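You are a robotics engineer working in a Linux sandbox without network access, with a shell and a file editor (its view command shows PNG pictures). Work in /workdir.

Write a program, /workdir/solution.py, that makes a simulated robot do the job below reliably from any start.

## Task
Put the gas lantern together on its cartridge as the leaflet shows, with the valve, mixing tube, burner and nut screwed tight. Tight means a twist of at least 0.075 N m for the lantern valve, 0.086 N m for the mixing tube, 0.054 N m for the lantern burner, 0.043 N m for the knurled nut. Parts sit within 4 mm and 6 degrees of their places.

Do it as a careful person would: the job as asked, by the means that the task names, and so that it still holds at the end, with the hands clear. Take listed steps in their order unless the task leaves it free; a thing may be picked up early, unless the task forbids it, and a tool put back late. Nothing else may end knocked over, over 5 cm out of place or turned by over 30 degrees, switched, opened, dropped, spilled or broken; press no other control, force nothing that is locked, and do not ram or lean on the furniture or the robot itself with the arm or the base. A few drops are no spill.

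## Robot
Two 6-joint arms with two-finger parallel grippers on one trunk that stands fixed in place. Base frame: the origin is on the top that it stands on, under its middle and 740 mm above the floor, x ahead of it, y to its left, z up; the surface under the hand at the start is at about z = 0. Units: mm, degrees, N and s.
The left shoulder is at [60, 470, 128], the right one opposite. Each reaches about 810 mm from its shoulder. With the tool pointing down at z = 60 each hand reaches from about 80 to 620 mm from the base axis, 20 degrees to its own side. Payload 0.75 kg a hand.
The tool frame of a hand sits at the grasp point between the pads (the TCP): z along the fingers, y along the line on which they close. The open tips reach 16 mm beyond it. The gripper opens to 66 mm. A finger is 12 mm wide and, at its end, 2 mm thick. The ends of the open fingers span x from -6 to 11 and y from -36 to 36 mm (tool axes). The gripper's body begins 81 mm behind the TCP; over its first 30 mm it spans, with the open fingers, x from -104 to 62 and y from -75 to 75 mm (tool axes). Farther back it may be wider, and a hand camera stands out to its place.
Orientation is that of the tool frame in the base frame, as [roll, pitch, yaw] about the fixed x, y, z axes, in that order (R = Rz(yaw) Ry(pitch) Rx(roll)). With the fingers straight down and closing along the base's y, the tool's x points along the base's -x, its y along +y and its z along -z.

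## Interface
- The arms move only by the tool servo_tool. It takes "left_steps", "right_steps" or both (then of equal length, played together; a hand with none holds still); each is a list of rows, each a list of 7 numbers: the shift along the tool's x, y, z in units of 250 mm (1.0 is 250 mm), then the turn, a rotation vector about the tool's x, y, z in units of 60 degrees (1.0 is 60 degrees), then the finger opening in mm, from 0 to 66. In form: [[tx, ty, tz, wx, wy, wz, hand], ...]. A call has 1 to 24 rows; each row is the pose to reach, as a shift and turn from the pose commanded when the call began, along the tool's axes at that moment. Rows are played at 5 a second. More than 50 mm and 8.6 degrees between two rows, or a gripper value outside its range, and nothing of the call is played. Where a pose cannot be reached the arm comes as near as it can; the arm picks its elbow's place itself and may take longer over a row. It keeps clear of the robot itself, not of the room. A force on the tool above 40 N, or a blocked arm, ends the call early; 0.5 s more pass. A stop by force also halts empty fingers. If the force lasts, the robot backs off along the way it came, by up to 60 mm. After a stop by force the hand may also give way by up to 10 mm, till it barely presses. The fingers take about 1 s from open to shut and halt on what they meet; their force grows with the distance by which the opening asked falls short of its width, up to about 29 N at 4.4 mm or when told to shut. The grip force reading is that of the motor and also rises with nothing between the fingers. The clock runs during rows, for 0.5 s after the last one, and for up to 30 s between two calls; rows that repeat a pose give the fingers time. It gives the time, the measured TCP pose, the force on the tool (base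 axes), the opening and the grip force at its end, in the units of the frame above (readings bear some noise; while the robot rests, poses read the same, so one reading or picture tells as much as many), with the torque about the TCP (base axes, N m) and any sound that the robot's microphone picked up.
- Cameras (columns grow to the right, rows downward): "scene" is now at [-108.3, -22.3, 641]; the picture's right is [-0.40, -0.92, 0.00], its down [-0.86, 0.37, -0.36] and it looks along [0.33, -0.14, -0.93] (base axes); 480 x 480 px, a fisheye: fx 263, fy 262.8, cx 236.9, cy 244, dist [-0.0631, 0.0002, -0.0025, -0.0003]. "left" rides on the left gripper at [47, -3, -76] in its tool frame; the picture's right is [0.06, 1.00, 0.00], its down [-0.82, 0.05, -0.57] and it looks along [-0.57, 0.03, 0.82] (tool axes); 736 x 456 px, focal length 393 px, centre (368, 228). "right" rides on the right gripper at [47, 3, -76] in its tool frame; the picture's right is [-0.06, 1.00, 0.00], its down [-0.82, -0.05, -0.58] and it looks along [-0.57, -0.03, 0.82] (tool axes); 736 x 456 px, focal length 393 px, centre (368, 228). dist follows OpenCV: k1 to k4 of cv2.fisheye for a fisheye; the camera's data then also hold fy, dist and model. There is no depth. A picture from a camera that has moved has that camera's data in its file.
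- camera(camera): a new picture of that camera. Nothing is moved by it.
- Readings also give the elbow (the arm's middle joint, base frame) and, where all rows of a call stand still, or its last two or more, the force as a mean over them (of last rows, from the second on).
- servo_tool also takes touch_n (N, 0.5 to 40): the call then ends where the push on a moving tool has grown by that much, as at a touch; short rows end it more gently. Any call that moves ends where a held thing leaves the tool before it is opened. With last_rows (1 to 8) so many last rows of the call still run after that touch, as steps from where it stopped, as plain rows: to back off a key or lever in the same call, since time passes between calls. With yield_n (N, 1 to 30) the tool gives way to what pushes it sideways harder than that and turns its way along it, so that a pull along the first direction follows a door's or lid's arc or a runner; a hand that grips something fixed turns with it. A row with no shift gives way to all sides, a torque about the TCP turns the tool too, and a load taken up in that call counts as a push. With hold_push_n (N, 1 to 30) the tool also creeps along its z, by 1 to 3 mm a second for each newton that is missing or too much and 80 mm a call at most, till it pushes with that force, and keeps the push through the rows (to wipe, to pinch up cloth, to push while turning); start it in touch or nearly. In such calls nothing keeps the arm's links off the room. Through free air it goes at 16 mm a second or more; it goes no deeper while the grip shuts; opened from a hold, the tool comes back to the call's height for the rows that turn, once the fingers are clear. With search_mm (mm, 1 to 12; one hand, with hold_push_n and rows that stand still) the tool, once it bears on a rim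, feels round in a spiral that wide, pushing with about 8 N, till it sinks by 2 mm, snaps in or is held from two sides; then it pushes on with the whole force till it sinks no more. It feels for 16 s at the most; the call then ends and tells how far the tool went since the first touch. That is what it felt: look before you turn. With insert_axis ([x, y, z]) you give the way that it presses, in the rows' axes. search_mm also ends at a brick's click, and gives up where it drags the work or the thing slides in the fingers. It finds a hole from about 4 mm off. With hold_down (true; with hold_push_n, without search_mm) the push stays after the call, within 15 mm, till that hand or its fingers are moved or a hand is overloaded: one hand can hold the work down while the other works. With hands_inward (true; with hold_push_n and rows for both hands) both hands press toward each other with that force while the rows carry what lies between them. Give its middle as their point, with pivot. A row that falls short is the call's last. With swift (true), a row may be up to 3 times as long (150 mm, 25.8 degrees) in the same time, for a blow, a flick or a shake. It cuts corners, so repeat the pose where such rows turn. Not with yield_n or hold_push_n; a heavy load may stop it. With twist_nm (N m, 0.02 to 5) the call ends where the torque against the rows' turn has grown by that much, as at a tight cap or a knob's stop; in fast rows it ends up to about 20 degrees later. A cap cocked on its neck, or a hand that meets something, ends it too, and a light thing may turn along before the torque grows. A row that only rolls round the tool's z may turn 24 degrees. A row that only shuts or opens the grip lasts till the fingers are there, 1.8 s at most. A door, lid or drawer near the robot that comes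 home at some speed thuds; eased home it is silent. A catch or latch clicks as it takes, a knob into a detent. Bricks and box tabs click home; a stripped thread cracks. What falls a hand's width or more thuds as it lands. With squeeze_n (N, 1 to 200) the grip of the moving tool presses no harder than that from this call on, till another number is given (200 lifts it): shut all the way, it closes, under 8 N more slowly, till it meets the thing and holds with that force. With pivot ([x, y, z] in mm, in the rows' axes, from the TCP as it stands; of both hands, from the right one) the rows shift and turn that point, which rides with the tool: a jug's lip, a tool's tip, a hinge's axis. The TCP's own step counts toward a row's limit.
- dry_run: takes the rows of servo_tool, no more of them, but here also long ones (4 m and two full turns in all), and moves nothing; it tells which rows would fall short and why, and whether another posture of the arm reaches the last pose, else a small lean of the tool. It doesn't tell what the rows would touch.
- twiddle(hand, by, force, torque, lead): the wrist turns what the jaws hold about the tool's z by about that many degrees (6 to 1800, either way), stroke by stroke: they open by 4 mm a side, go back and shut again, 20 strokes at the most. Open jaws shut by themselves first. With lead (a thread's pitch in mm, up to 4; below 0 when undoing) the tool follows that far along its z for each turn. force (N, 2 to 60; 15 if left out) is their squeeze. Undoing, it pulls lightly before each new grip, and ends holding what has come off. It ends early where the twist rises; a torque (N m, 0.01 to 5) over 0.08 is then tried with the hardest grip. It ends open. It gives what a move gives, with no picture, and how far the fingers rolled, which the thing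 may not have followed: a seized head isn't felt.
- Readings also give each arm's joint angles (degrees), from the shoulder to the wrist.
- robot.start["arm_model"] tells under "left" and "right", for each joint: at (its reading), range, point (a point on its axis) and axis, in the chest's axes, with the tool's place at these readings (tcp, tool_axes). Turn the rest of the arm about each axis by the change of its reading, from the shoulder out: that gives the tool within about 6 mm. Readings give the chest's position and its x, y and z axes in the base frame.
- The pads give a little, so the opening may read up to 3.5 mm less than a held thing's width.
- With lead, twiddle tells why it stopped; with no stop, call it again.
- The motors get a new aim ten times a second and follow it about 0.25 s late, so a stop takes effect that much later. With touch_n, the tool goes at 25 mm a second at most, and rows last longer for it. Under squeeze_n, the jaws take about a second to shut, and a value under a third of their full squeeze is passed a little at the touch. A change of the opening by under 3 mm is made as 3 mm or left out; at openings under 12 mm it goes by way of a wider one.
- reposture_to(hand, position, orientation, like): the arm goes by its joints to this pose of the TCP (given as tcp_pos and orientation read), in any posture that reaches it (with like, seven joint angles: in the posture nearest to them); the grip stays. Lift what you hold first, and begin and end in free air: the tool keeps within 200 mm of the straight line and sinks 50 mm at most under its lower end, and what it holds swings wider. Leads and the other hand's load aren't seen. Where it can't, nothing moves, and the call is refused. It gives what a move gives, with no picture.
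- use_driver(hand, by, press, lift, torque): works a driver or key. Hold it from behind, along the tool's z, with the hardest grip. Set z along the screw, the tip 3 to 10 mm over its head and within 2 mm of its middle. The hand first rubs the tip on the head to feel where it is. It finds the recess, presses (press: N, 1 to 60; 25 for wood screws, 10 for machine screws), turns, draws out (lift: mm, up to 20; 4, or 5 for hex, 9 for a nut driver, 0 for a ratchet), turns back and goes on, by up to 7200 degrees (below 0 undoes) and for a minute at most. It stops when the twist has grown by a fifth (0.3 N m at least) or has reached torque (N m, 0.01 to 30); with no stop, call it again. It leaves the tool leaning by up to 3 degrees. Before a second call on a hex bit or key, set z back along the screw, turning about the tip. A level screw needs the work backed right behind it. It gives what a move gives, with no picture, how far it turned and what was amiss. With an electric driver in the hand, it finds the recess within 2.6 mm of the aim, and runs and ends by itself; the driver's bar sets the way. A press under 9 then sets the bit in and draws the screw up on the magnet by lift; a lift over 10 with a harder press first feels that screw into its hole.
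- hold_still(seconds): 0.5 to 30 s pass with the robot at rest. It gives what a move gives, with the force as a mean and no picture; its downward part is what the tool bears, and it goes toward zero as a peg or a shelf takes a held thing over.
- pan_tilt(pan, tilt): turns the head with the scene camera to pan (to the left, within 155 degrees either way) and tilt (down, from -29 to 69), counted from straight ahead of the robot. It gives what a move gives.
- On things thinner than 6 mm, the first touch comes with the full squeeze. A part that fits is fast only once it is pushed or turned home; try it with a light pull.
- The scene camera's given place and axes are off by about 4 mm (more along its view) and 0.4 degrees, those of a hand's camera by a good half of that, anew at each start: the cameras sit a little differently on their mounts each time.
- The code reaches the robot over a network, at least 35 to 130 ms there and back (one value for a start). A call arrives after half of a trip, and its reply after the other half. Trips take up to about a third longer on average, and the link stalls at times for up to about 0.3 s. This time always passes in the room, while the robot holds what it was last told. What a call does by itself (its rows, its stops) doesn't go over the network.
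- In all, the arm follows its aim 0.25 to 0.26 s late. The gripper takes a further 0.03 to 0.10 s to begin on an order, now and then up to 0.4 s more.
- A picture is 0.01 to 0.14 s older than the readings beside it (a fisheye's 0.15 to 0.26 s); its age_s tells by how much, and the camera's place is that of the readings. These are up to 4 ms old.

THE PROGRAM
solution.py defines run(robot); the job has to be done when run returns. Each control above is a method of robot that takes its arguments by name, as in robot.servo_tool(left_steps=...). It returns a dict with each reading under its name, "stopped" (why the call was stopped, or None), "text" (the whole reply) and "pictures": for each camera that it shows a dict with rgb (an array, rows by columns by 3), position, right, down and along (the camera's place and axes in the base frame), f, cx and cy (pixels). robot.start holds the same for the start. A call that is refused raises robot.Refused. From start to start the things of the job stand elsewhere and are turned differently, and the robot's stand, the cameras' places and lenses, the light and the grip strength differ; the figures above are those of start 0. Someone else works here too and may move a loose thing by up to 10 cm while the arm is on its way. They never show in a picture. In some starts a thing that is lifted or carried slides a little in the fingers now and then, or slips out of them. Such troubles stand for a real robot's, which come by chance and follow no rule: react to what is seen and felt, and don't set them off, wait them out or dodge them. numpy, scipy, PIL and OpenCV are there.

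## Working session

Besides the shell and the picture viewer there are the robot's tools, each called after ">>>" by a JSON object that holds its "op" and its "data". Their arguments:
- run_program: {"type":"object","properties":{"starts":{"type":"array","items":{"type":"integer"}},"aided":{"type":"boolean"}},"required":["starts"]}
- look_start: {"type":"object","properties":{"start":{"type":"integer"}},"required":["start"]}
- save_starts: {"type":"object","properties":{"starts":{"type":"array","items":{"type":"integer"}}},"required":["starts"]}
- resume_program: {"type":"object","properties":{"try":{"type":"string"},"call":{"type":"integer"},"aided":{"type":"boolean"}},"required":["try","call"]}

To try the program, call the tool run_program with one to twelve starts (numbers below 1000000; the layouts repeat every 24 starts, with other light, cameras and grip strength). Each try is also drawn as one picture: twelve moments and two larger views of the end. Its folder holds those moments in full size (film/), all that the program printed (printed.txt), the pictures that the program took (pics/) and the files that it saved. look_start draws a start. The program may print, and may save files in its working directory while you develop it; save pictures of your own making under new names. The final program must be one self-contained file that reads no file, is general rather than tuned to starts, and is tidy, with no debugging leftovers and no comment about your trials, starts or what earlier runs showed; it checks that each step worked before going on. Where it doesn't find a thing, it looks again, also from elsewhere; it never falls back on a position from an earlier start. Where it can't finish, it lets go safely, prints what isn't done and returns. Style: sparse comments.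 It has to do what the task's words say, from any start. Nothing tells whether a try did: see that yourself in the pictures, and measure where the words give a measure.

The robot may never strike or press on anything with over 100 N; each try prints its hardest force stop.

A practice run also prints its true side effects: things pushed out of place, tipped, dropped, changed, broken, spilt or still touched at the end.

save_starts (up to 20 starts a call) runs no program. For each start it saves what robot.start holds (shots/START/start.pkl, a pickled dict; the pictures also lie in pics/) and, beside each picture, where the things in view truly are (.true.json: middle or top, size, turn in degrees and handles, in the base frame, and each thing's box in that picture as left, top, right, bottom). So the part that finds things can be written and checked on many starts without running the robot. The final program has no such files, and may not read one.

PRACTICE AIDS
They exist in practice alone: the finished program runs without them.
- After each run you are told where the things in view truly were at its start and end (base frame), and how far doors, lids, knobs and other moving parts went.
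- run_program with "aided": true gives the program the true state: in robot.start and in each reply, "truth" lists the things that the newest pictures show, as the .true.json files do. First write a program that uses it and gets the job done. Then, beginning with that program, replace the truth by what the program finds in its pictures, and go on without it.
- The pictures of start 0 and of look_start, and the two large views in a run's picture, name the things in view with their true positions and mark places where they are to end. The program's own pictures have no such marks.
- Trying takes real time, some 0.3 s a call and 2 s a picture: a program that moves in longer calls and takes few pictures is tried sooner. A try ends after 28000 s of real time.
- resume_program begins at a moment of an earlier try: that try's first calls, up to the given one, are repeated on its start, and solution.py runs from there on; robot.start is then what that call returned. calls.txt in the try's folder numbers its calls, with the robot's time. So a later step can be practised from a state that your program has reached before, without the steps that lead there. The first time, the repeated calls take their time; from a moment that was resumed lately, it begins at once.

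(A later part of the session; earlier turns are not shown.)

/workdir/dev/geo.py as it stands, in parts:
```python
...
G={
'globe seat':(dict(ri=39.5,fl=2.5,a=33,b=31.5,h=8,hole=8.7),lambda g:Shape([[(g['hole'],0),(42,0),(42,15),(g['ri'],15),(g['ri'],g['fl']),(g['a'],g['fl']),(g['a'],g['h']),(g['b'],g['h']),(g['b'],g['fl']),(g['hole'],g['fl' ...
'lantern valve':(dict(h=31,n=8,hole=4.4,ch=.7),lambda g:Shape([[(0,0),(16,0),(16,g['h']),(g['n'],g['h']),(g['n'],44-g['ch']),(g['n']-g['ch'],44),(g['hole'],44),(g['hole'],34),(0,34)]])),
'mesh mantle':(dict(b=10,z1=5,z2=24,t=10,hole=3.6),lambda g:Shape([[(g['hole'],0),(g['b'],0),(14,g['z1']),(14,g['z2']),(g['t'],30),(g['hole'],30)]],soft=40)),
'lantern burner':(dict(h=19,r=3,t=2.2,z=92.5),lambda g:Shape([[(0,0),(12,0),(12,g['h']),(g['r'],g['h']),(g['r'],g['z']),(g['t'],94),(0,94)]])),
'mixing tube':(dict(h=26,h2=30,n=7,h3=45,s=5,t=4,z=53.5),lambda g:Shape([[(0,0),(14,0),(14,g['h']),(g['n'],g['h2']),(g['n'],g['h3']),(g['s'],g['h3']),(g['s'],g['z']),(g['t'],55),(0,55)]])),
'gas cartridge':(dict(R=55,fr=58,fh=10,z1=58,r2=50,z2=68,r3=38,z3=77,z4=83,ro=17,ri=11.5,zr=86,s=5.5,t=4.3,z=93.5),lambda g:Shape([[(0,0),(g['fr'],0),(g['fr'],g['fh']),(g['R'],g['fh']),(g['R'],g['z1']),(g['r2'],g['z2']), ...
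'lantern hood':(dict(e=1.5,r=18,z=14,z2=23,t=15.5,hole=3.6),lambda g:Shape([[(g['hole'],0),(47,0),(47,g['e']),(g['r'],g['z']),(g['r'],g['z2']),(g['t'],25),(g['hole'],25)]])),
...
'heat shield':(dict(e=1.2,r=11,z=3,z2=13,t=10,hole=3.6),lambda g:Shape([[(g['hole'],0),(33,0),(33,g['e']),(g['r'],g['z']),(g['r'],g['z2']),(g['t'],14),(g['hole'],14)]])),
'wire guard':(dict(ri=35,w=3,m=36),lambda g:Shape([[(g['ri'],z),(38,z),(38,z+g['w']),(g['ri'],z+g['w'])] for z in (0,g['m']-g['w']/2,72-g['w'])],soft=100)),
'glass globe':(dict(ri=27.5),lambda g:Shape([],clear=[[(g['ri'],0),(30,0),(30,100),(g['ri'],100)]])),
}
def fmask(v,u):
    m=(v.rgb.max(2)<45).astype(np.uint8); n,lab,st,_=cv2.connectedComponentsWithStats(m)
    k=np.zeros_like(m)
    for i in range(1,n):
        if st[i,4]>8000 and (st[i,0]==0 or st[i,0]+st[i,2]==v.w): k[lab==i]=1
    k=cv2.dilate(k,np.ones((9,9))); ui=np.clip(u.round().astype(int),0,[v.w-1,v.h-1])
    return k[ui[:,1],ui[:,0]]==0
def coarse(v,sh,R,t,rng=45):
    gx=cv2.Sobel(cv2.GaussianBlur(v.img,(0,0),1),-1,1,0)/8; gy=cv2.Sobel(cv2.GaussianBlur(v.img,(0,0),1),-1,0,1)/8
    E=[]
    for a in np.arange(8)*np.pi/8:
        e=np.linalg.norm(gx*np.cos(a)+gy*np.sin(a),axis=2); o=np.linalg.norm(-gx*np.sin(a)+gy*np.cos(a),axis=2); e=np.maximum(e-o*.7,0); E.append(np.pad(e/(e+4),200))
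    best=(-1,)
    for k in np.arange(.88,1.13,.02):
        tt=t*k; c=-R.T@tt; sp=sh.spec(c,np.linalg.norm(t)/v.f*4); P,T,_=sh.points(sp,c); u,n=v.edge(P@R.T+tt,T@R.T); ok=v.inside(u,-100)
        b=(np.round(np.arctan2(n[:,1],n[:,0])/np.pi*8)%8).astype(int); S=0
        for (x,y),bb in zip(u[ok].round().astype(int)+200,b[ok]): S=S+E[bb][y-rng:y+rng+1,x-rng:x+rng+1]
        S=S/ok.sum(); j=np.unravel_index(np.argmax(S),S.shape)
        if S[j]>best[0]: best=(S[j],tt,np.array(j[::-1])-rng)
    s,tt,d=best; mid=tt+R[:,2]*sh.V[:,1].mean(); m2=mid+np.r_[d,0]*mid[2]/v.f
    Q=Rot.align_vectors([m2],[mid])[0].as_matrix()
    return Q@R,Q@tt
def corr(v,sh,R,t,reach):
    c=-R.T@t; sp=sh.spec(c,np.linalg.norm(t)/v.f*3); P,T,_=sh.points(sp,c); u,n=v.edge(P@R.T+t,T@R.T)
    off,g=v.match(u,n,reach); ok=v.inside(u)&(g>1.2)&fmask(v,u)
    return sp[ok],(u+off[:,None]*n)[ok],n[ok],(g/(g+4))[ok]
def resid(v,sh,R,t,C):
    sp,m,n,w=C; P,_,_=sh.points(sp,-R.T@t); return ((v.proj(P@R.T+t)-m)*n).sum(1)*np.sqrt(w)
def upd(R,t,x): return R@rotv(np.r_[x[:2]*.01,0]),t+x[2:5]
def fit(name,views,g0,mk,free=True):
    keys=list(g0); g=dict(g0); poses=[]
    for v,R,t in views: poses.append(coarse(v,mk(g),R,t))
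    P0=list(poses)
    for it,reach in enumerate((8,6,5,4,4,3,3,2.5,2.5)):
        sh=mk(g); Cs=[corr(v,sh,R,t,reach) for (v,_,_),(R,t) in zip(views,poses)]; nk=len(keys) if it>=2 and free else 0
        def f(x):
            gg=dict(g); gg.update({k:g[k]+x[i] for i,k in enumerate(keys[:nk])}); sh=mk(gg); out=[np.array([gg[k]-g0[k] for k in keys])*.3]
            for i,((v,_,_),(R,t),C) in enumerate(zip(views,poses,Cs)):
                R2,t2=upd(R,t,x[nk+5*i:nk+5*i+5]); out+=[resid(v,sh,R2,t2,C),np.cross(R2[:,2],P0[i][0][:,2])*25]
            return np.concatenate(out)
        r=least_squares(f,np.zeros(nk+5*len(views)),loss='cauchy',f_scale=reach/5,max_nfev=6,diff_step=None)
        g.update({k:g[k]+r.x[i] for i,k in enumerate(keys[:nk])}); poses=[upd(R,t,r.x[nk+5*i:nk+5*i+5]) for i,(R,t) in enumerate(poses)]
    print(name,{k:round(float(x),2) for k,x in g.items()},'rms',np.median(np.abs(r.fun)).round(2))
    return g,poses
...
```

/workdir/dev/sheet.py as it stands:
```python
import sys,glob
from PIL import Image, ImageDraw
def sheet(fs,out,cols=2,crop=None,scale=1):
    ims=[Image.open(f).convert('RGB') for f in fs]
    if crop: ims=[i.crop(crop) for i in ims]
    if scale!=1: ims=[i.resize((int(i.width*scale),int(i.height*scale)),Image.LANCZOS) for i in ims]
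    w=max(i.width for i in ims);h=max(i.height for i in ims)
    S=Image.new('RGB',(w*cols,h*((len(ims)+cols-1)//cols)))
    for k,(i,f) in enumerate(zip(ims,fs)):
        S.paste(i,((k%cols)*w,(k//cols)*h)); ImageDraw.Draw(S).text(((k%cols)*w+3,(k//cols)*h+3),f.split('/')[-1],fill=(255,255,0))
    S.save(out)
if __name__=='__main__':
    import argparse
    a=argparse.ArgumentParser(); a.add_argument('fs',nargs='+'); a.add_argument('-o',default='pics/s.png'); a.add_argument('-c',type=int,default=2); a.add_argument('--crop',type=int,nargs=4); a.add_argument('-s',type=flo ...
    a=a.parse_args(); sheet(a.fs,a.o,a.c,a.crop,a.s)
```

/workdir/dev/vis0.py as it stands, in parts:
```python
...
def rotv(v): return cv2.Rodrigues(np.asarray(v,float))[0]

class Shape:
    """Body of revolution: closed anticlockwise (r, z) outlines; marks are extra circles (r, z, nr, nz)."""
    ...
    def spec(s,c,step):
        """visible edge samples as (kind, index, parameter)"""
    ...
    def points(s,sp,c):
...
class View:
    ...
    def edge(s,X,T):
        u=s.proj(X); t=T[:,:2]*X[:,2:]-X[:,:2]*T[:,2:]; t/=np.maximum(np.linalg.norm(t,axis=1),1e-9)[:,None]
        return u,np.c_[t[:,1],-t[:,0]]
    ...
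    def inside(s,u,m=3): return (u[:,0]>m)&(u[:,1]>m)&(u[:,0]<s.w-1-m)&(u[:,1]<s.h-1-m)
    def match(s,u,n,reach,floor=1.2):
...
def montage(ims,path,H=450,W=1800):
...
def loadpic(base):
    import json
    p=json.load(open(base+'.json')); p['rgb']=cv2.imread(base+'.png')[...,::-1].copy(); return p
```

View /workdir/pics/g_valve.png

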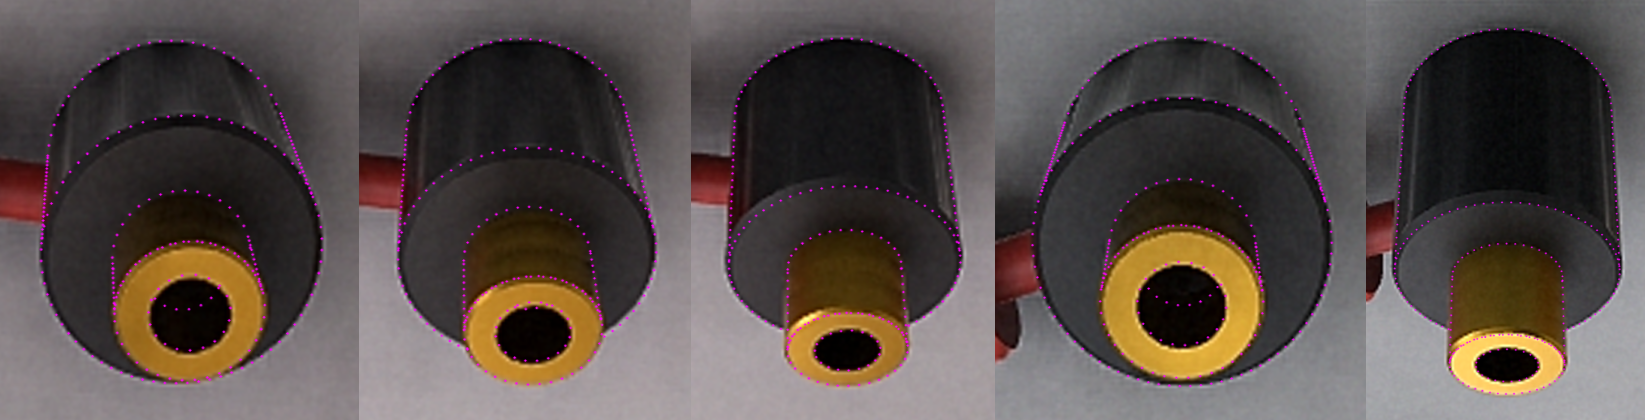

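View /workdir/pics/g_cartridge.png

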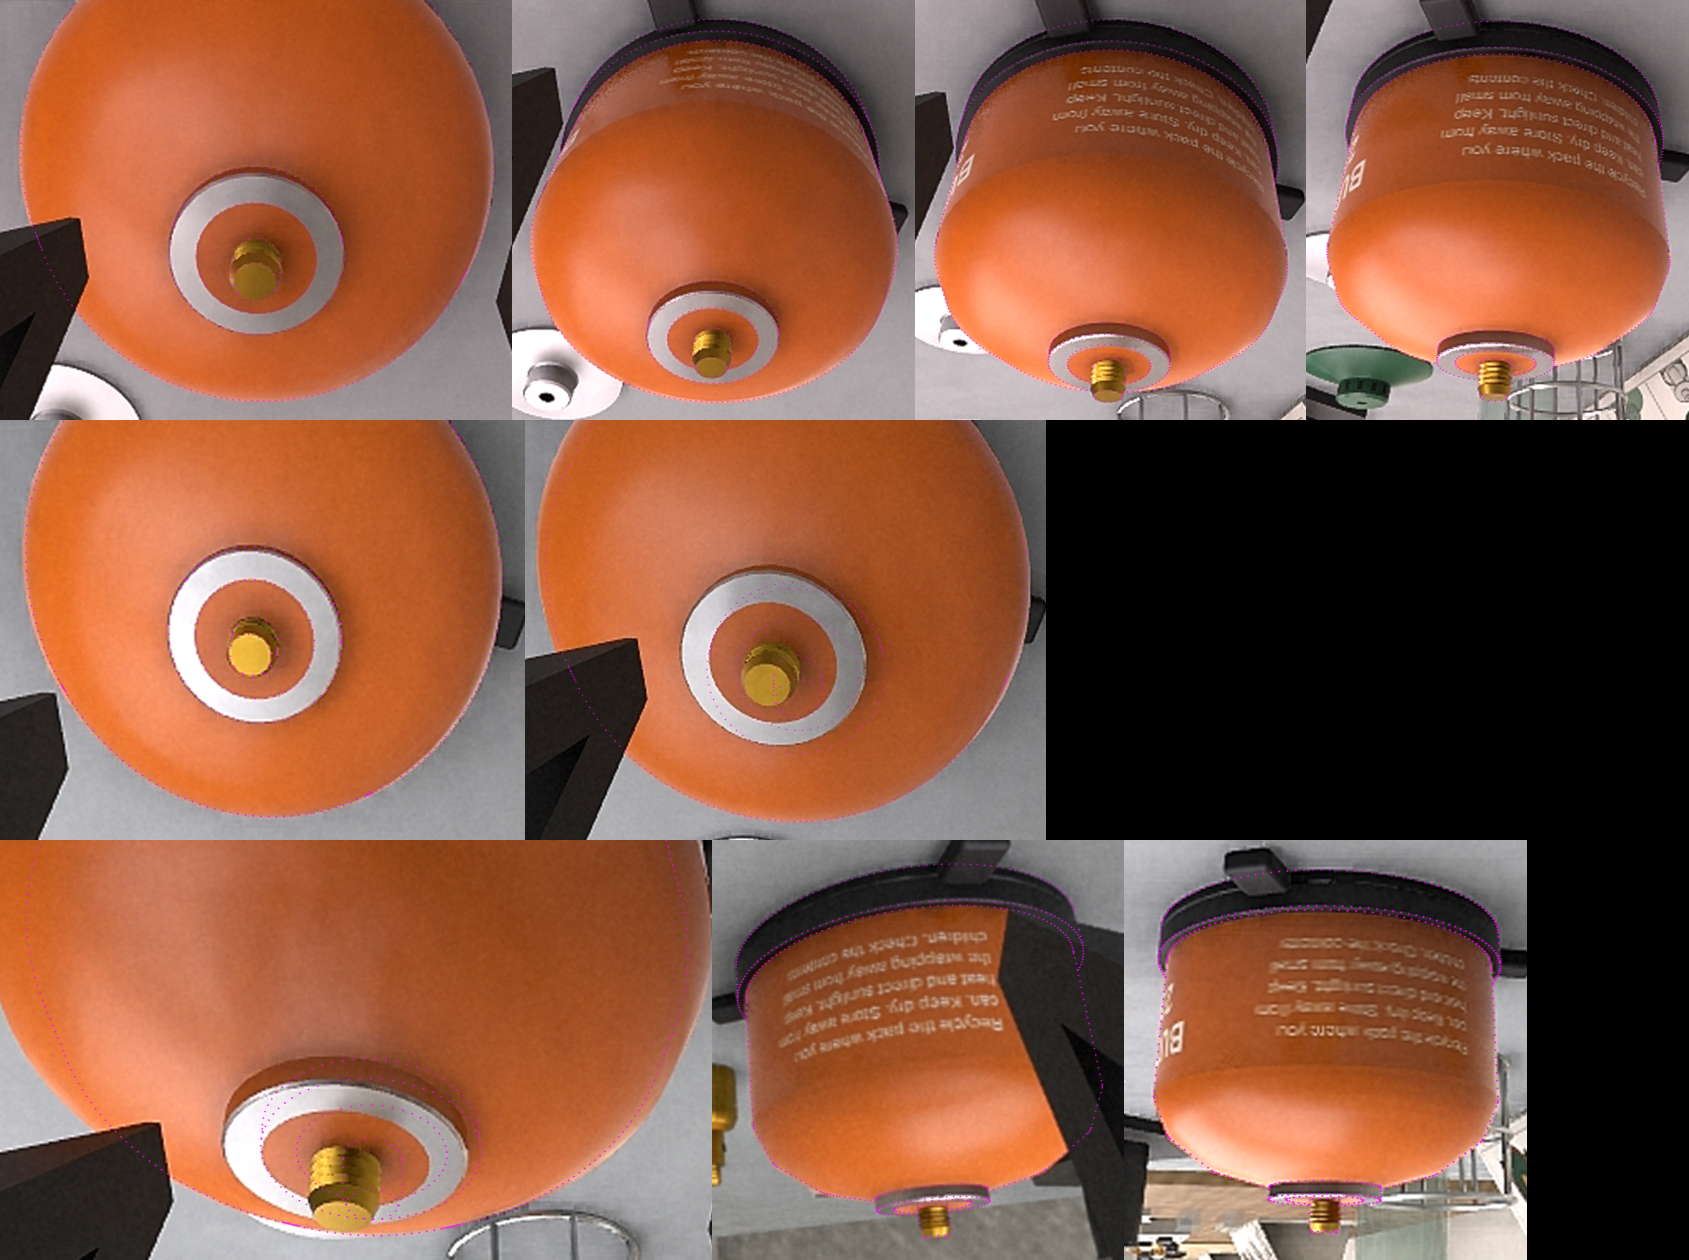

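View /workdir/pics/g_guard.png

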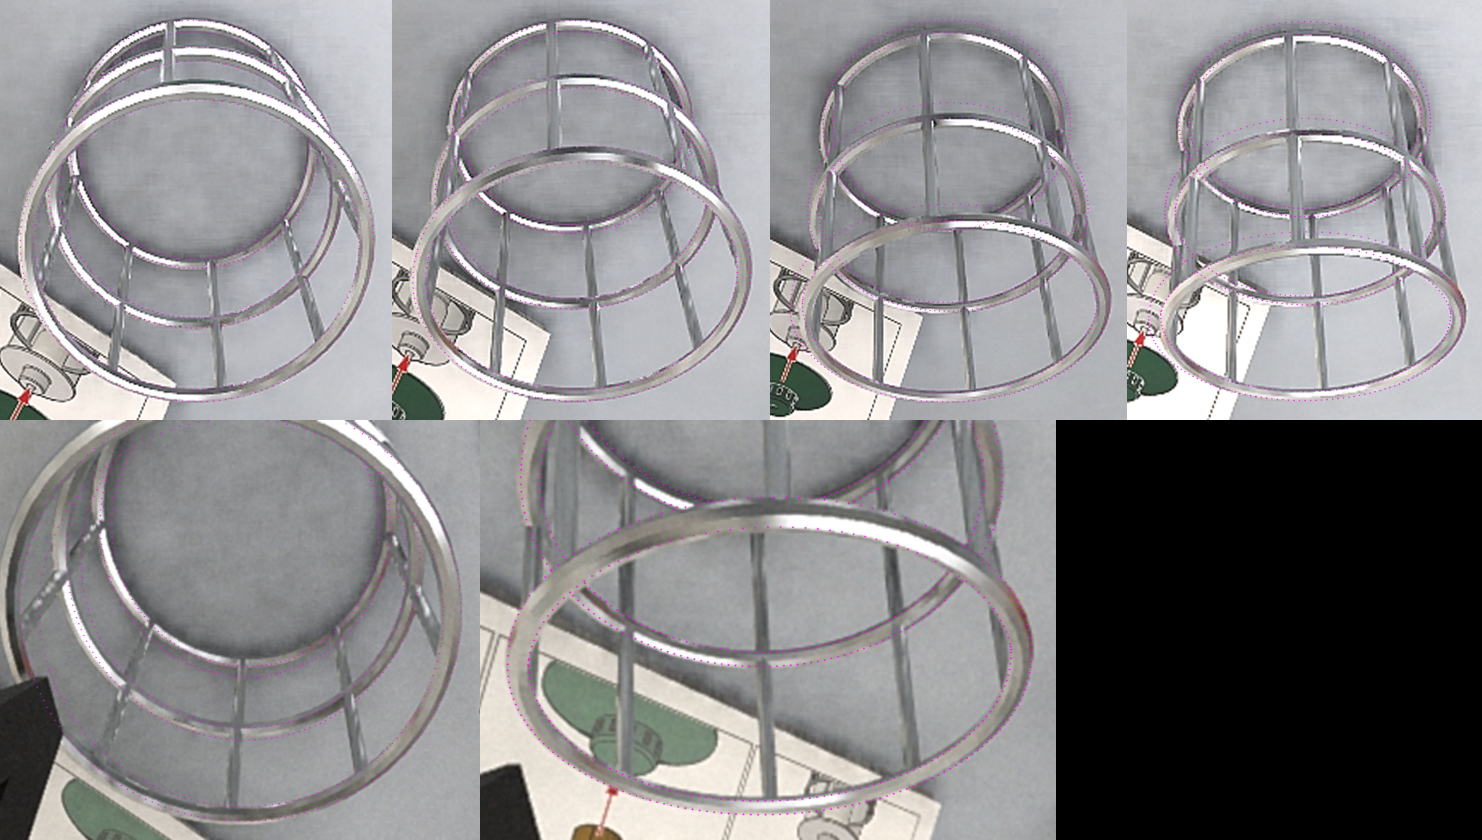

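```bash
cd /workdir; python3 - <<'EOF'
import re
s=open('dev/geo.py').read()
s=s.replace("""'lantern valve':(dict(h=31,n=8,hole=4.4,ch=.7),lambda g:Shape([[(0,0),(16,0),(16,g['h']),(g['n'],g['h']),(g['n'],44-g['ch']),(g['n']-g['ch'],44),(g['hole'],44),(g['hole'],34),(0,34)]])),""",
"""'lantern valve':(dict(b=15.5,h0=28.5,r0=15,h=30,n=8,hole=4.3,ch=.7,cz=.8),lambda g:Shape([[(0,0),(g['b'],0),(16,1),(16,g['h0']),(g['r0'],g['h']),(g['n'],g['h']),(g['n'],44-g['cz']),(g['n']-g['ch'],44),(g['hole'],44),(g['hole'],20),(0,20)]],soft=30)),""")
s=s.replace("""'wire guard':(dict(ri=35,w=3,m=36),lambda g:Shape([[(g['ri'],z),(38,z),(38,z+g['w']),(g['ri'],z+g['w'])] for z in (0,g['m']-g['w']/2,72-g['w'])],soft=100)),""",
"""'wire guard':(dict(w=1.5,m=36,z0=1.5),lambda g:Shape([[(38-g['w']+g['w']*np.cos(a),z+g['w']*np.sin(a)) for a in np.arange(8)*np.pi/4] for z in (g['z0'],g['m'],72-g['w'])],soft=100)),""")
s=s.replace("dict(R=55,fr=58,fh=10,z1=58,r2=50,z2=68,r3=38,z3=77,z4=83,ro=17,ri=11.5,zr=86,s=5.5,t=4.3,z=93.5)","dict(R=54.6,fr=57.5,fh=11.3,f0=2,z1=56,r2=49.5,z2=67,r3=36,z3=76.7,z4=82,ro=17.3,ri=11.9,zr=85.6,s=4.8,t=4,z=93.4)").replace("[(0,0),(g['fr'],0),(g['fr'],g['fh'])","[(0,g['f0']),(g['fr'],g['f0']),(g['fr'],g['fh'])")
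s=s.replace("    return Q@R,Q@tt\n","    return Q@R,Q@tt,s\n")
s=s.replace("    for v,R,t in views: poses.append(coarse(v,mk(g),R,t))","    for v,R,t in views: poses.append(locate(v,mk(g),R,t)[:2])")
s=s.replace("def fit(name","""def quick(v,sh,R,t,reaches=(8,6,4,3,2.5),wt=15):
    R0=R
    for reach in reaches:
        C=corr(v,sh,R,t,reach)
        if len(C[0])<12: return R,t,0
        def f(x):
            R2,t2=upd(R,t,x); return np.r_[resid(v,sh,R2,t2,C),np.cross(R2[:,2],R0[:,2])*wt]
        r=least_squares(f,np.zeros(5),loss='cauchy',f_scale=reach/5,max_nfev=4); R,t=upd(R,t,r.x)
    c=-R.T@t; sp=sh.spec(c,np.linalg.norm(t)/v.f*3); P,T,_=sh.points(sp,c); u,n=v.edge(P@R.T+t,T@R.T); ok=v.inside(u)&fmask(v,u)
    off,g=v.match(u,n,2.5)
    return R,t,np.mean((g/(g+3)*np.exp(-.5*(off/.6)**2))[ok]) if ok.sum()>10 else 0
def locate(v,sh,R,t):
    best=None; h=sh.V[:,1].max()/2
    for a,b in ((0,0),(4,0),(-4,0),(0,4),(0,-4)):
        R2=rotv(np.radians([a,b,0]))@R; t2=t+(R-R2)[:,2]*h
        R2,t2,_=coarse(v,sh,R2,t2); c=quick(v,sh,R2,t2)
        if best is None or c[2]>best[2]: best=c
    return best
def fit(name""")
s=s.replace("def fmask(v,u):\n    m=","def fmask(v,u):\n    if hasattr(v,'k'):\n        ui=np.clip(u.round().astype(int),0,[v.w-1,v.h-1]); return v.k[ui[:,1],ui[:,0]]==0\n    m=").replace("k=cv2.dilate(k,np.ones((9,9)));","k=v.k=cv2.dilate(k,np.ones((9,9)));")
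s=s.replace("def coarse(v,sh,R,t,rng=45):\n    gx","def coarse(v,sh,R,t,rng=45):\n  if not hasattr(v,'E'):\n    gx").replace("    E=[]\n","    E=v.E=[]\n").replace("    best=(-1,)\n","  if 1:\n    E=v.E; best=(-1,)\n").replace("np.arange(.88,1.13,.02)","np.arange(.88,1.13,.03)")
s=s.replace("for it,reach in enumerate((8,6,5,4,4,3,3,2.5,2.5))","for it,reach in enumerate((4,4,4,3,3,2.5,2.5))").replace("it>=2 and free","it>=0 and free")
open('dev/geo.py','w').write(s)
EOF
export OMP_NUM_THREADS=1; (python3 dev/geo.py valve cartridge nut mantle seat > /tmp/o1 & python3 dev/geo.py guard globe burner tube hood shield > /tmp/o2; wait); cat /tmp/o1 /tmp/o2; python3 dev/sheet.py pics/g_tube.png pics/g_burner.png pics/g_nut.png pics/g_mantle.png -c 1 -o pics/a.png
```

```text
globe seat {'ri': 39.93, 'fl': 2.68, 'a': 33.04, 'b': 31.5, 'h': 9.01, 'hole': 8.57} rms 0.18
lantern valve {'b': 15.29, 'h0': 28.85, 'r0': 15.15, 'h': 30.18, 'n': 7.8, 'hole': 4.2, 'ch': 0.23, 'cz': 0.94} rms 0.17
mesh mantle {'b': 9.09, 'z1': 5.21, 'z2': 23.66, 't': 9.94, 'hole': 3.57} rms 0.13
gas cartridge {'R': 54.28, 'fr': 57.19, 'fh': 11.75, 'f0': 0.44, 'z1': 55.91, 'r2': 49.36, 'z2': 67.1, 'r3': 36.0, 'z3': 76.69, 'z4': 82.02, 'ro': 17.26, 'ri': 11.87, 'zr': 85.67, 's': 4.56, 't': 3.92, 'z': 93.49} rms 0.28
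knurled nut {'h': 13.38, 't': 7.78} rms 0.19bash:  1468 Killed                     python3 dev/geo.py guard globe burner tube hood shield > /tmp/o2
```

View /workdir/pics/a.png

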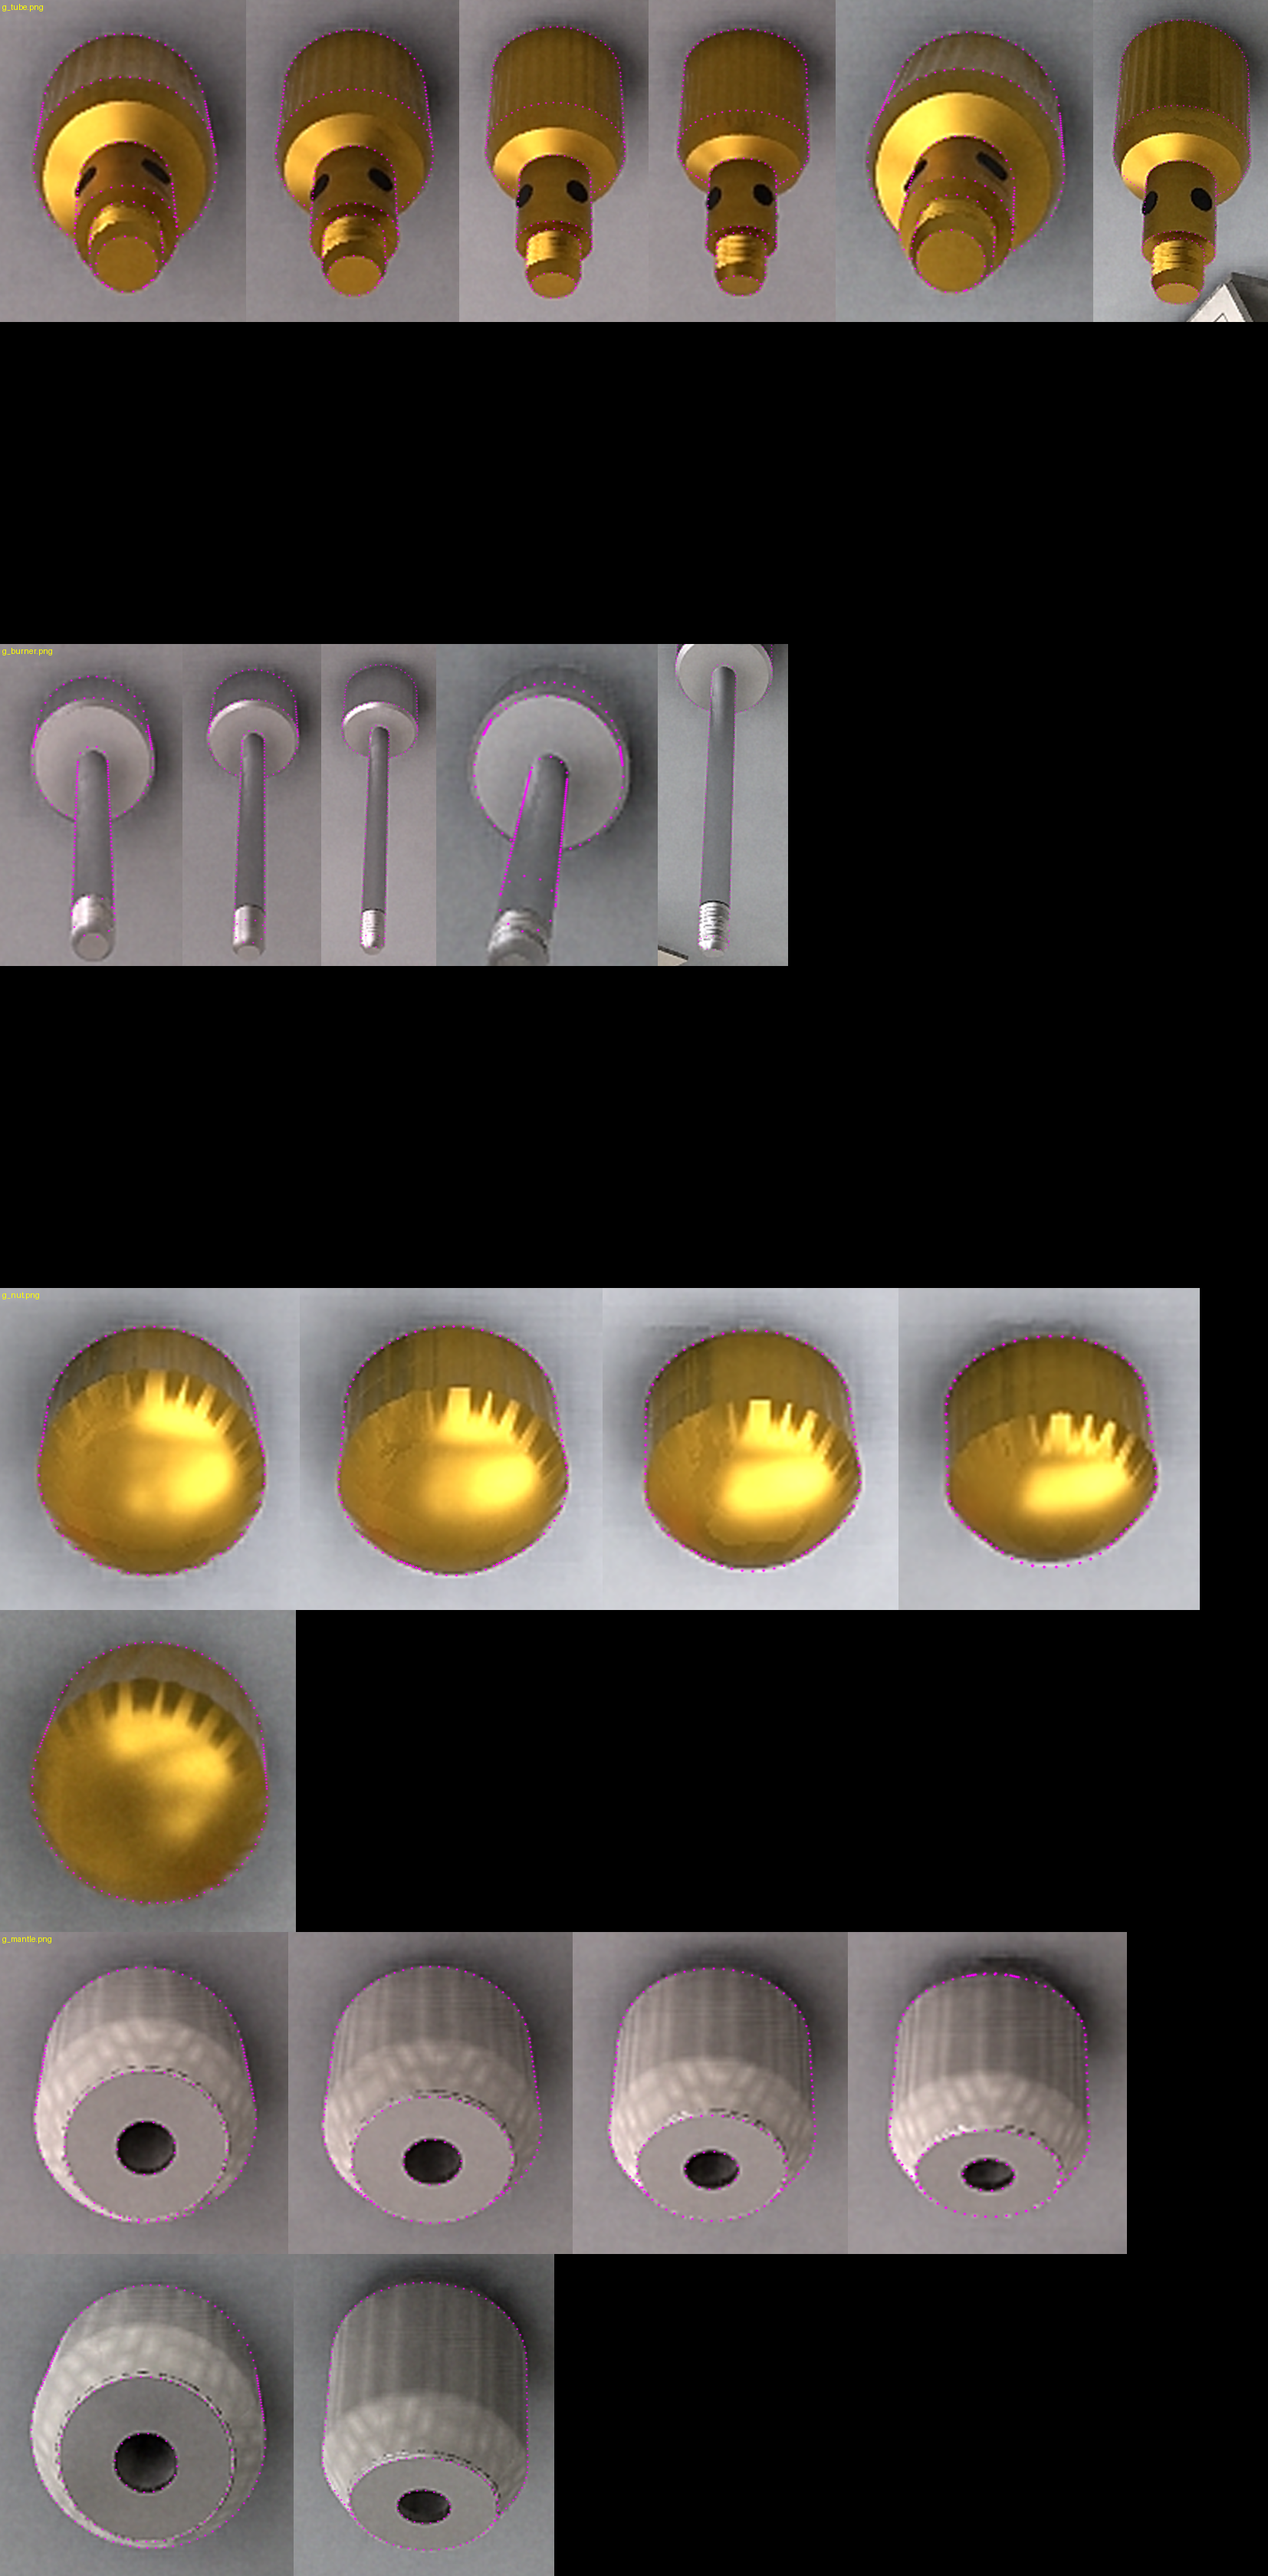

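```bash
cd /workdir; sed -i 's/E.append(np.pad(e\/(e+4),200))/E.append(np.pad(e\/(e+4),200).astype(np.float32))/; s/^    return best$/    del v.E; return best/' dev/geo.py; cat > dev/cal1.py <<'EOF'
import sys; sys.path.insert(0,'dev')
from geo import *
g={'R': 54.5, 'fr': 57.4, 'fh': 11.6, 'f0': 0.44, 'z1': 56, 'r2': 49.5, 'z2': 67.1, 'r3': 36.0, 'z3': 76.7, 'z4': 82.02, 'ro': 17.3, 'ri': 11.9, 'zr': 85.67, 's': 4.6, 't': 3.92, 'z': 93.49}
sh=G['gas cartridge'][1](g)
for run in sys.argv[1:]:
    D=pickle.load(open(f'runs/{run}/log.pkl','rb')); out=[]; corrR={}
    for i,l in enumerate(D['log']):
        v=View(l['pic']); c=np.r_[D['truth']['gas cartridge']['centre'][:2],0]
        R,t=v.R.T,v.R.T@(c-v.p)
        R2,t2,s=locate(v,sh,R,t)
        out.append((R2,t2,s)); print(run,i,l['side'],l['tag'],round(s,2),np.degrees(np.cross([0,0,1],v.R@R2[:,2])),v.R@(t2+R2[:,2]*86)+v.p-c-[0,0,86],flush=True)
    pickle.dump(out,open(f'runs/{run}/cart.pkl','wb'))
EOF
export OMP_NUM_THREADS=1; (python3 dev/cal1.py 007_start21 > /tmp/o1 & python3 dev/cal1.py 007_start0 > /tmp/o2; wait); python3 dev/cal1.py 007_start5 > /tmp/o3; cut -c13- /tmp/o1
```

```text
0 left rep 0.71 [-2.61 -0.5   0.  ] [-13.77 -12.34   1.6 ]
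1 left rep 0.72 [-2.61 -0.49  0.  ] [-13.52 -12.12   1.37]
2 left rep 0.71 [-2.65 -0.5   0.  ] [-13.81 -12.32   1.61]
3 left rep 0.71 [-2.64 -0.43  0.  ] [-13.51 -12.77   1.49]
4 left rep 0.73 [-2.66 -0.42  0.  ] [-13.4  -12.88   1.95]
5 left rep 0.72 [-2.66 -0.5   0.  ] [-13.73 -12.2    1.48]
6 left rot 0.71 [-2.62 -0.5   0.  ] [-13.49 -12.5    1.5 ]
7 left rot 0.72 [-2.59 -0.56  0.  ] [-13.25 -12.11   1.28]
8 left rot 0.73 [-2.64 -0.42  0.  ] [-13.61 -13.11   1.69]
9 left rot 0.71 [-2.62 -0.47  0.  ] [-13.74 -12.46   1.63]
10 left rot 0.72 [-2.67 -0.48  0.  ] [-13.55 -12.11   1.45]
11 left rot 0.72 [-2.6  -0.57  0.  ] [-13.37 -12.15   1.63]
12 left yaw 0.76 [-2.3   0.29  0.  ] [-10.52 -10.32  -2.55]
13 left yaw 0.72 [-2.75  0.07  0.  ] [-12.97  -9.91  -1.81]
14 left yaw 0.71 [-3.21  0.26  0.  ] [-15.04 -11.7   -2.52]
15 left yaw 0.74 [-3.32 -0.09  0.  ] [-15.31 -14.4   -2.32]
16 left yaw 0.72 [-3.   -0.46  0.  ] [-13.15 -15.79  -2.41]
17 left yaw 0.71 [-3.27 -0.54  0.  ] [-10.8  -15.65  -0.23]
18 left yaw 0.73 [-2.58 -0.79  0.  ] [ -9.28 -13.68  -0.17]
19 left z 0.64 [-2.83 -0.36  0.  ] [-15.72 -10.06   0.48]
20 left z 0.69 [-2.75 -0.48  0.  ] [-15.43 -11.08   0.2 ]
21 left z 0.73 [-2.91 -0.77  0.  ] [-14.89 -13.61   0.37]
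22 left z 0.75 [-3.01 -0.09  0.  ] [-14.71 -16.63  -3.59]
23 left z 0.76 [-2.91 -0.04  0.  ] [-13.96 -19.13  -4.74]
24 left z 0.76 [-3.2 -0.1  0. ] [-13.34 -22.18  -4.24]
25 left rand 0.7 [-2.51 -1.59  0.  ] [  0.92 -10.6    9.2 ]
26 left rand 0.75 [-1.84 -1.11  0.  ] [ -2.95 -11.46   2.98]
27 left rand 0.71 [-2.8  -1.63  0.  ] [-3.81 -9.85  9.32]
28 left rand 0.71 [-2.85  0.12  0.  ] [-13.91 -13.69   4.84]
29 left rand 0.7 [-2.97 -1.46  0.  ] [ -3.97 -12.79   9.09]
30 left rand 0.47 [-4.51  1.34  0.  ] [-13.91 -13.12   3.82]
31 left rand 0.71 [-3.46  0.24  0.  ] [-12.54  -9.74   9.76]
32 left rand 0.72 [-2.49 -0.54  0.  ] [-10.01 -14.47   4.94]
33 left rand 0.7 [-3.28 -0.76  0.  ] [ -5.92 -12.88  11.82]
34 left rand 0.71 [-2.8   0.84  0.  ] [-17.24 -15.42   4.58]
35 left rand 0.68 [-2.93  0.66  0.  ] [-16.64 -13.87   4.65]
36 left rand 0.72 [-2.58 -0.79  0.  ] [ -5.02 -13.95   8.47]
37 left rand 0.72 [-2.04 -1.06  0.  ] [ -2.9  -11.56   4.63]
38 left rand 0.74 [-1.16 -1.71  0.  ] [ 7.17 -9.27  1.15]
39 right rep 0.69 [-2.39  0.75  0.  ] [ -5.07 -10.75  -0.06]
40 right rep 0.66 [-2.31  0.76  0.  ] [ -5.2  -10.49  -0.01]
41 right rep 0.67 [-2.41  0.7   0.  ] [ -5.14 -10.82   0.04]
42 right rep 0.67 [-2.41  0.61  0.  ] [ -5.17 -10.9   -0.3 ]
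43 right rep 0.67 [-2.37  0.75  0.  ] [ -4.95 -10.56  -0.03]
44 right rep 0.67 [-2.43  0.66  0.  ] [ -5.07 -10.81  -0.28]
45 right rot 0.66 [-2.39  0.62  0.  ] [ -5.17 -11.12  -0.4 ]
46 right rot 0.67 [-2.4   0.65  0.  ] [ -5.24 -11.14  -0.42]
47 right rot 0.66 [-2.38  0.62  0.  ] [ -5.09 -11.31  -0.19]
48 right rot 0.68 [-2.36  0.75  0.  ] [ -4.97 -10.8    0.23]
49 right rot 0.68 [-2.36  0.74  0.  ] [ -5.15 -10.7   -0.09]
50 right rot 0.67 [-2.36  0.69  0.  ] [ -4.79 -10.82  -0.14]
51 right yaw 0.67 [-3.12  1.07  0.  ] [ -2.54 -14.59  -0.78]
52 right yaw 0.69 [-2.92  0.31  0.  ] [ -1.34 -13.61  -1.03]
53 right yaw 0.66 [-2.33  0.3   0.  ] [ -1.29 -12.26  -0.85]
54 right yaw 0.67 [-2.67  0.03  0.  ] [ -2.75 -11.87   1.24]
55 right yaw 0.76 [-2.02  1.12  0.  ] [ -3.95 -11.34  -1.1 ]
56 right yaw 0.73 [-2.29  1.24  0.  ] [ -4.67 -13.17  -0.78]
57 right yaw 0.72 [-2.85  1.35  0.  ] [ -4.08 -14.48  -1.13]
58 right z 0.62 [-2.63  0.59  0.  ] [-2.13 -9.26  2.25]
59 right z 0.61 [-2.59  0.77  0.  ] [-2.39 -9.88  2.42]
60 right z 0.68 [-1.72  0.64  0.  ] [ -2.71 -10.79  -1.02]
61 right z 0.71 [-2.1   0.72  0.  ] [ -3.05 -12.68  -2.49]
62 right z 0.71 [-3.2  -0.04  0.  ] [ -3.34 -15.34   0.29]
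63 right z 0.72 [-2.29  0.72  0.  ] [ -3.28 -15.46  -5.37]
64 right rand 0.67 [-2.19  0.76  0.  ] [ -9.26 -15.48  -0.16]
65 right rand 0.67 [-2.56  0.84  0.  ] [ -9.3  -12.46  -1.02]
66 right rand 0.65 [-2.22 -0.16  0.  ] [-12.91  -6.85  -9.99]
67 right rand 0.68 [-1.66  1.13  0.  ] [-21.68 -11.66  -7.37]
68 right rand 0.66 [-1.73  1.73  0.  ] [-12.26 -13.2    2.38]
69 right rand 0.64 [-1.54  0.77  0.  ] [ -9.67 -11.08  -0.05]
70 right rand 0.66 [-1.63  1.19  0.  ] [-23.93  -9.61  -8.4 ]
71 right rand 0.62 [-2.41  0.12  0.  ] [-5.72 -6.99 -3.03]
72 right rand 0.62 [-0.38  1.59  0.  ] [-27.86  -9.03   2.91]
73 right rand 0.63 [-2.33  0.83  0.  ] [-12.25 -10.21  -6.49]
74 right rand 0.64 [-1.46  0.94  0.  ] [-19.57  -8.43  -9.6 ]
75 right rand 0.66 [-1.85  1.82  0.  ] [-14.94 -12.67   0.57]
76 right rand 0.64 [-1.27  0.73  0.  ] [-11.72  -5.7   -2.96]
77 right rand 0.65 [-0.77  1.53  0.  ] [-22.36  -7.82  -1.33]
```

```bash
cd /workdir; cat > dev/kin0.py <<'EOF'
import numpy as np,cv2
from scipy.spatial.transform import Rotation as Rot
def rotv(v): return cv2.Rodrigues(np.asarray(v,float))[0]
def logr(R): return cv2.Rodrigues(R)[0].ravel()
def rpy(o): return Rot.from_euler('xyz', o, degrees=True).as_matrix()
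IDX=[0,1,3,4,5,6]
class Chain:
    def __init__(s,m,z=128.):
        s.at=np.radians(m['at'])[IDX]; s.pt=np.array(m['point'])[IDX]+[0,0,z]; a=np.array(m['axis'])[IDX]; s.ax=a/np.linalg.norm(a,axis=1)[:,None]
        s.p0=np.array(m['tcp'])+[0,0,z]; s.R0=Rot.from_matrix(np.array(m['tool_axes']).T).as_matrix(); s.lim=np.radians(m['range'])[IDX]
    def fk(s,q):
        R=np.eye(3); t=np.zeros(3); P=np.zeros((6,3)); A=np.zeros((6,3))
        for j in range(6):
            P[j]=R@s.pt[j]+t; A[j]=R@s.ax[j]; Rj=rotv(s.ax[j]*(q[j]-s.at[j])); t=t+R@(s.pt[j]-Rj@s.pt[j]); R=R@Rj
        return R@s.p0+t,R@s.R0,P,A
    def refine(s,q,p,R):
        q0=q.copy()
        p1,R1,P,A=s.fk(q); J=np.vstack([np.cross(A,p1-P).T/.1,A.T/np.radians(.04),np.eye(6)/np.radians(.035)])
        return q+np.linalg.lstsq(J,np.r_[(p-p1)/.1,logr(R@R1.T)/np.radians(.04),np.zeros(6)],rcond=None)[0]
    def levers(s,q):
        p,R,P,A=s.fk(q); pts=[(P[1]+P[2])/2,(P[2]+P[4])/2,p-R[:,2]*130]
        L=np.array([[A[j]@np.cross(c-P[j],[0,0,-1.]) for c in pts] for j in range(6)]); L[2:,0]=0; L[3:,1]=0
        return L
EOF
cat > dev/cal2.py <<'EOF'
import sys,pickle; sys.path.insert(0,'dev')
from kin0 import *
from scipy.optimize import least_squares
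np.set_printoptions(suppress=True,precision=2,linewidth=200)
for run in ('007_start21','007_start0','007_start5'):
  D=pickle.load(open(f'runs/{run}/log.pkl','rb')); C=pickle.load(open(f'runs/{run}/cart.pkl','rb'))
  for side in ('left','right'):
    ch=Chain(D['model'][side]); obs=[]; M=[]
    for l,(R,t,s) in zip(D['log'],C):
        if l['side']!=side or s<.55: continue
        r=l['read']; Rr=rpy(r[side+'_orientation']); pr=np.array(r[side+'_tcp_pos']); pic=l['pic']
        q=ch.refine(np.radians(r[side+'_joint angles'])[IDX],pr,Rr); p,Rq,_,_=ch.fk(q)
        Rc=Rot.from_matrix(np.stack([pic['right'],pic['down'],pic['along']],1)).as_matrix()
        M.append(np.r_[Rq.T@(pic['position']-p),logr(Rq.T@Rc)])
        obs.append((q,ch.levers(q)@[.4,.4,1]/500,R[:,2],t+R[:,2]*86))
    M=np.array(M); m=M.mean(0)
    def f(x,full=False):
        out=[]
        for q,L,ax,pt in obs:
            p,R,_,_=ch.fk(q+np.radians(x[:6]+x[6:12]*L))
            Rc=R@rotv(np.radians(x[12:15]))@rotv(m[3:]); pc=p+R@(m[:3]+x[15:18])
            out.append(np.r_[np.degrees(Rc@ax)[:2]/.3,(Rc@pt+pc-[178,0,86]-x[18:21])/.5])
        if full: return np.array(out)*[.3,.3,.5,.5,.5]
        return np.r_[np.ravel(out),x[:6]/3,x[6:12]/10,x[12:15]/.3,x[15:18]/2,x[18:21]/.5]
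    r=least_squares(f,np.zeros(21),loss='soft_l1'); x=r.x
    print(run,side,len(obs),'mount sd',M.std(0)[:3],'\n off',x[:6],'sag',x[6:12],'cam',x[12:18],x[18:],'\n rms',f(x,True).std(0))
    if run.endswith('21') and side=='left': print(f(x,True))
EOF
python3 dev/cal2.py
```

```text
007_start21 left 38 mount sd [0.38 0.38 0.19] 
 off [-1.65  1.07 -2.13 -0.45  3.01 -2.2 ] sag [-0.   -0.26  1.4  -0.68 -0.87  0.01] cam [ 0.03  0.09 -0.01 -0.47  2.57 -0.73] [-0.13  1.57 -0.12] 
 rms [0.23 0.26 0.16 0.63 1.43]
[[-0.05 -0.12  0.04  0.25  0.44]
 [-0.03 -0.08  0.15  0.09  0.79]
 [-0.05 -0.06 -0.06  0.01  0.59]
 [-0.05 -0.12 -0.02  0.23  0.26]
 [ 0.01 -0.12 -0.06  0.19  0.08]
 [-0.01 -0.08 -0.16  0.1   0.41]
 [-0.03 -0.13 -0.05  0.21  0.35]
 [-0.08 -0.12  0.18  0.18  0.52]
 [-0.05 -0.12  0.08  0.13  0.02]
 [-0.01 -0.11  0.05  0.06  0.43]
 [ 0.03 -0.08 -0.08  0.22  0.44]
 [-0.07 -0.11  0.14  0.04  0.29]
 [ 0.57 -0.23 -0.14  0.29 -2.1 ]
 [ 0.37  0.13 -0.22  0.33 -1.71]
 [ 0.55  0.55 -0.2   0.1  -2.06]
 [ 0.3   0.6  -0.14  0.09 -1.93]
 [-0.04  0.32  0.13  0.04 -2.27]
 [-0.08  0.66 -0.14  0.03  0.09]
 [-0.44  0.04  0.24 -0.07  0.02]
 [-0.03  0.09 -0.11  0.51  0.87]
 [-0.14 -0.01  0.05  0.54  0.56]
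 [-0.35  0.18 -0.24  0.28  0.22]
 [ 0.32  0.32 -0.05  0.03 -3.54]
 [ 0.36  0.3  -0.06 -0.19 -5.09]
 [ 0.33  0.57  0.06 -1.87 -4.75]
 [ 0.06  0.2  -0.09 -2.2  -0.35]
 [-0.11  0.04  0.12 -0.63 -0.24]
 [-0.44  0.15 -0.08 -1.69 -0.26]
 [-0.05 -0.37  0.13 -0.74 -0.11]
 [-0.12  0.03  0.11  0.13 -0.2 ]
 [-0.35  0.21  0.11 -0.39  0.35]
 [-0.16 -0.36  0.36 -0.15 -0.49]
 [-0.14  0.12  0.07 -0.57 -0.23]
 [ 0.21 -0.49 -0.37  0.14  0.2 ]
 [ 0.12 -0.27 -0.27  0.39  0.29]
 [-0.02 -0.19 -0.03 -1.25 -0.15]
 [-0.1  -0.08  0.39  0.35  0.14]
 [ 0.02  0.08  0.06  0.03  0.22]]
007_start21 right 39 mount sd [0.27 0.23 0.14] 
 off [ 0.24  0.58 -0.17 -0.33 -2.79  3.03] sag [-0.   -0.28  0.11 -5.89 -2.12  0.03] cam [-0.22  0.27  0.04  0.94 -1.04 -0.98] [ 0.13  2.01 -0.03] 
 rms [0.18 0.25 0.2  0.53 1.46]
007_start0 left 39 mount sd [0.33 0.39 0.17] 
 off [ 0.17  0.33 -1.22 -1.72 -0.79  1.78] sag [-0.   -0.23  0.85 -1.22 -0.48  0.01] cam [ 0.24 -0.03 -0.04  1.03  1.26 -2.04] [-0.09  0.46 -0.16] 
 rms [0.16 0.25 0.25 0.58 1.63]
007_start0 right 39 mount sd [0.24 0.23 0.17] 
 off [-1.29  0.19  0.2   1.33 -0.58  3.16] sag [ 0.   -0.29 -0.14 -5.07 -2.9  -0.  ] cam [-0.39  0.34  0.01  0.38  0.5  -0.53] [0.1  0.72 0.11] 
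 rms [0.14 0.2  0.21 0.49 1.55]
007_start5 left 39 mount sd [0.5 0.4 0.2] 
 off [-1.4   0.71 -1.62 -0.61  1.81  2.16] sag [ 0.   -0.42  1.57 -3.37 -2.86 -0.01] cam [ 0.1   0.23 -0.03 -1.96  0.55  2.78] [-0.12  0.87 -0.08] 
 rms [0.18 0.36 0.21 0.62 1.43]
007_start5 right 39 mount sd [0.29 0.24 0.18] 
 off [-1.55  1.23 -0.69 -0.06  2.   -0.56] sag [-0.   -0.37 -0.03 -7.88 -0.47 -0.01] cam [ 0.08  0.38 -0.   -2.16 -0.24 -0.31] [-0.11 -0.8   0.01] 
 rms [0.2  0.22 0.29 0.29 1.47]
```

```bash
cd /workdir; python3 - <<'EOF'
import pickle,sys,numpy as np,cv2
sys.path.insert(0,'dev')
from vis0 import *
D=pickle.load(open('runs/008_start0/log.pkl','rb'))
def g(im,k=.5): return (255*(im/255.)**k).astype(np.uint8)
def z(im,s): return cv2.resize(im,None,fx=s,fy=s,interpolation=cv2.INTER_CUBIC)
a=loadpic('runs/006_start21/pics/028_left')['rgb'][195:345,280:450]
b=loadpic('runs/006_start21/pics/066_left')['rgb'][80:200,240:380]
f=[D['log'][i]['pic']['rgb'] for i in (45,48,50)]
s=loadpic('runs/002_start1/pics/000_scene')['rgb']
s2=cv2.imread('runs/005_start21/film/10_25s.png') if 0 else loadpic('shots/22/pics/000_scene')['rgb'][90:250,90:400]
montage([z(g(a),4),z(g(b,.8),4),z(g(s2),4),g(f[0]),g(f[1]),g(f[2])],'pics/a.png',H=456,W=1900)
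EOF
```

```text
(no output)
```

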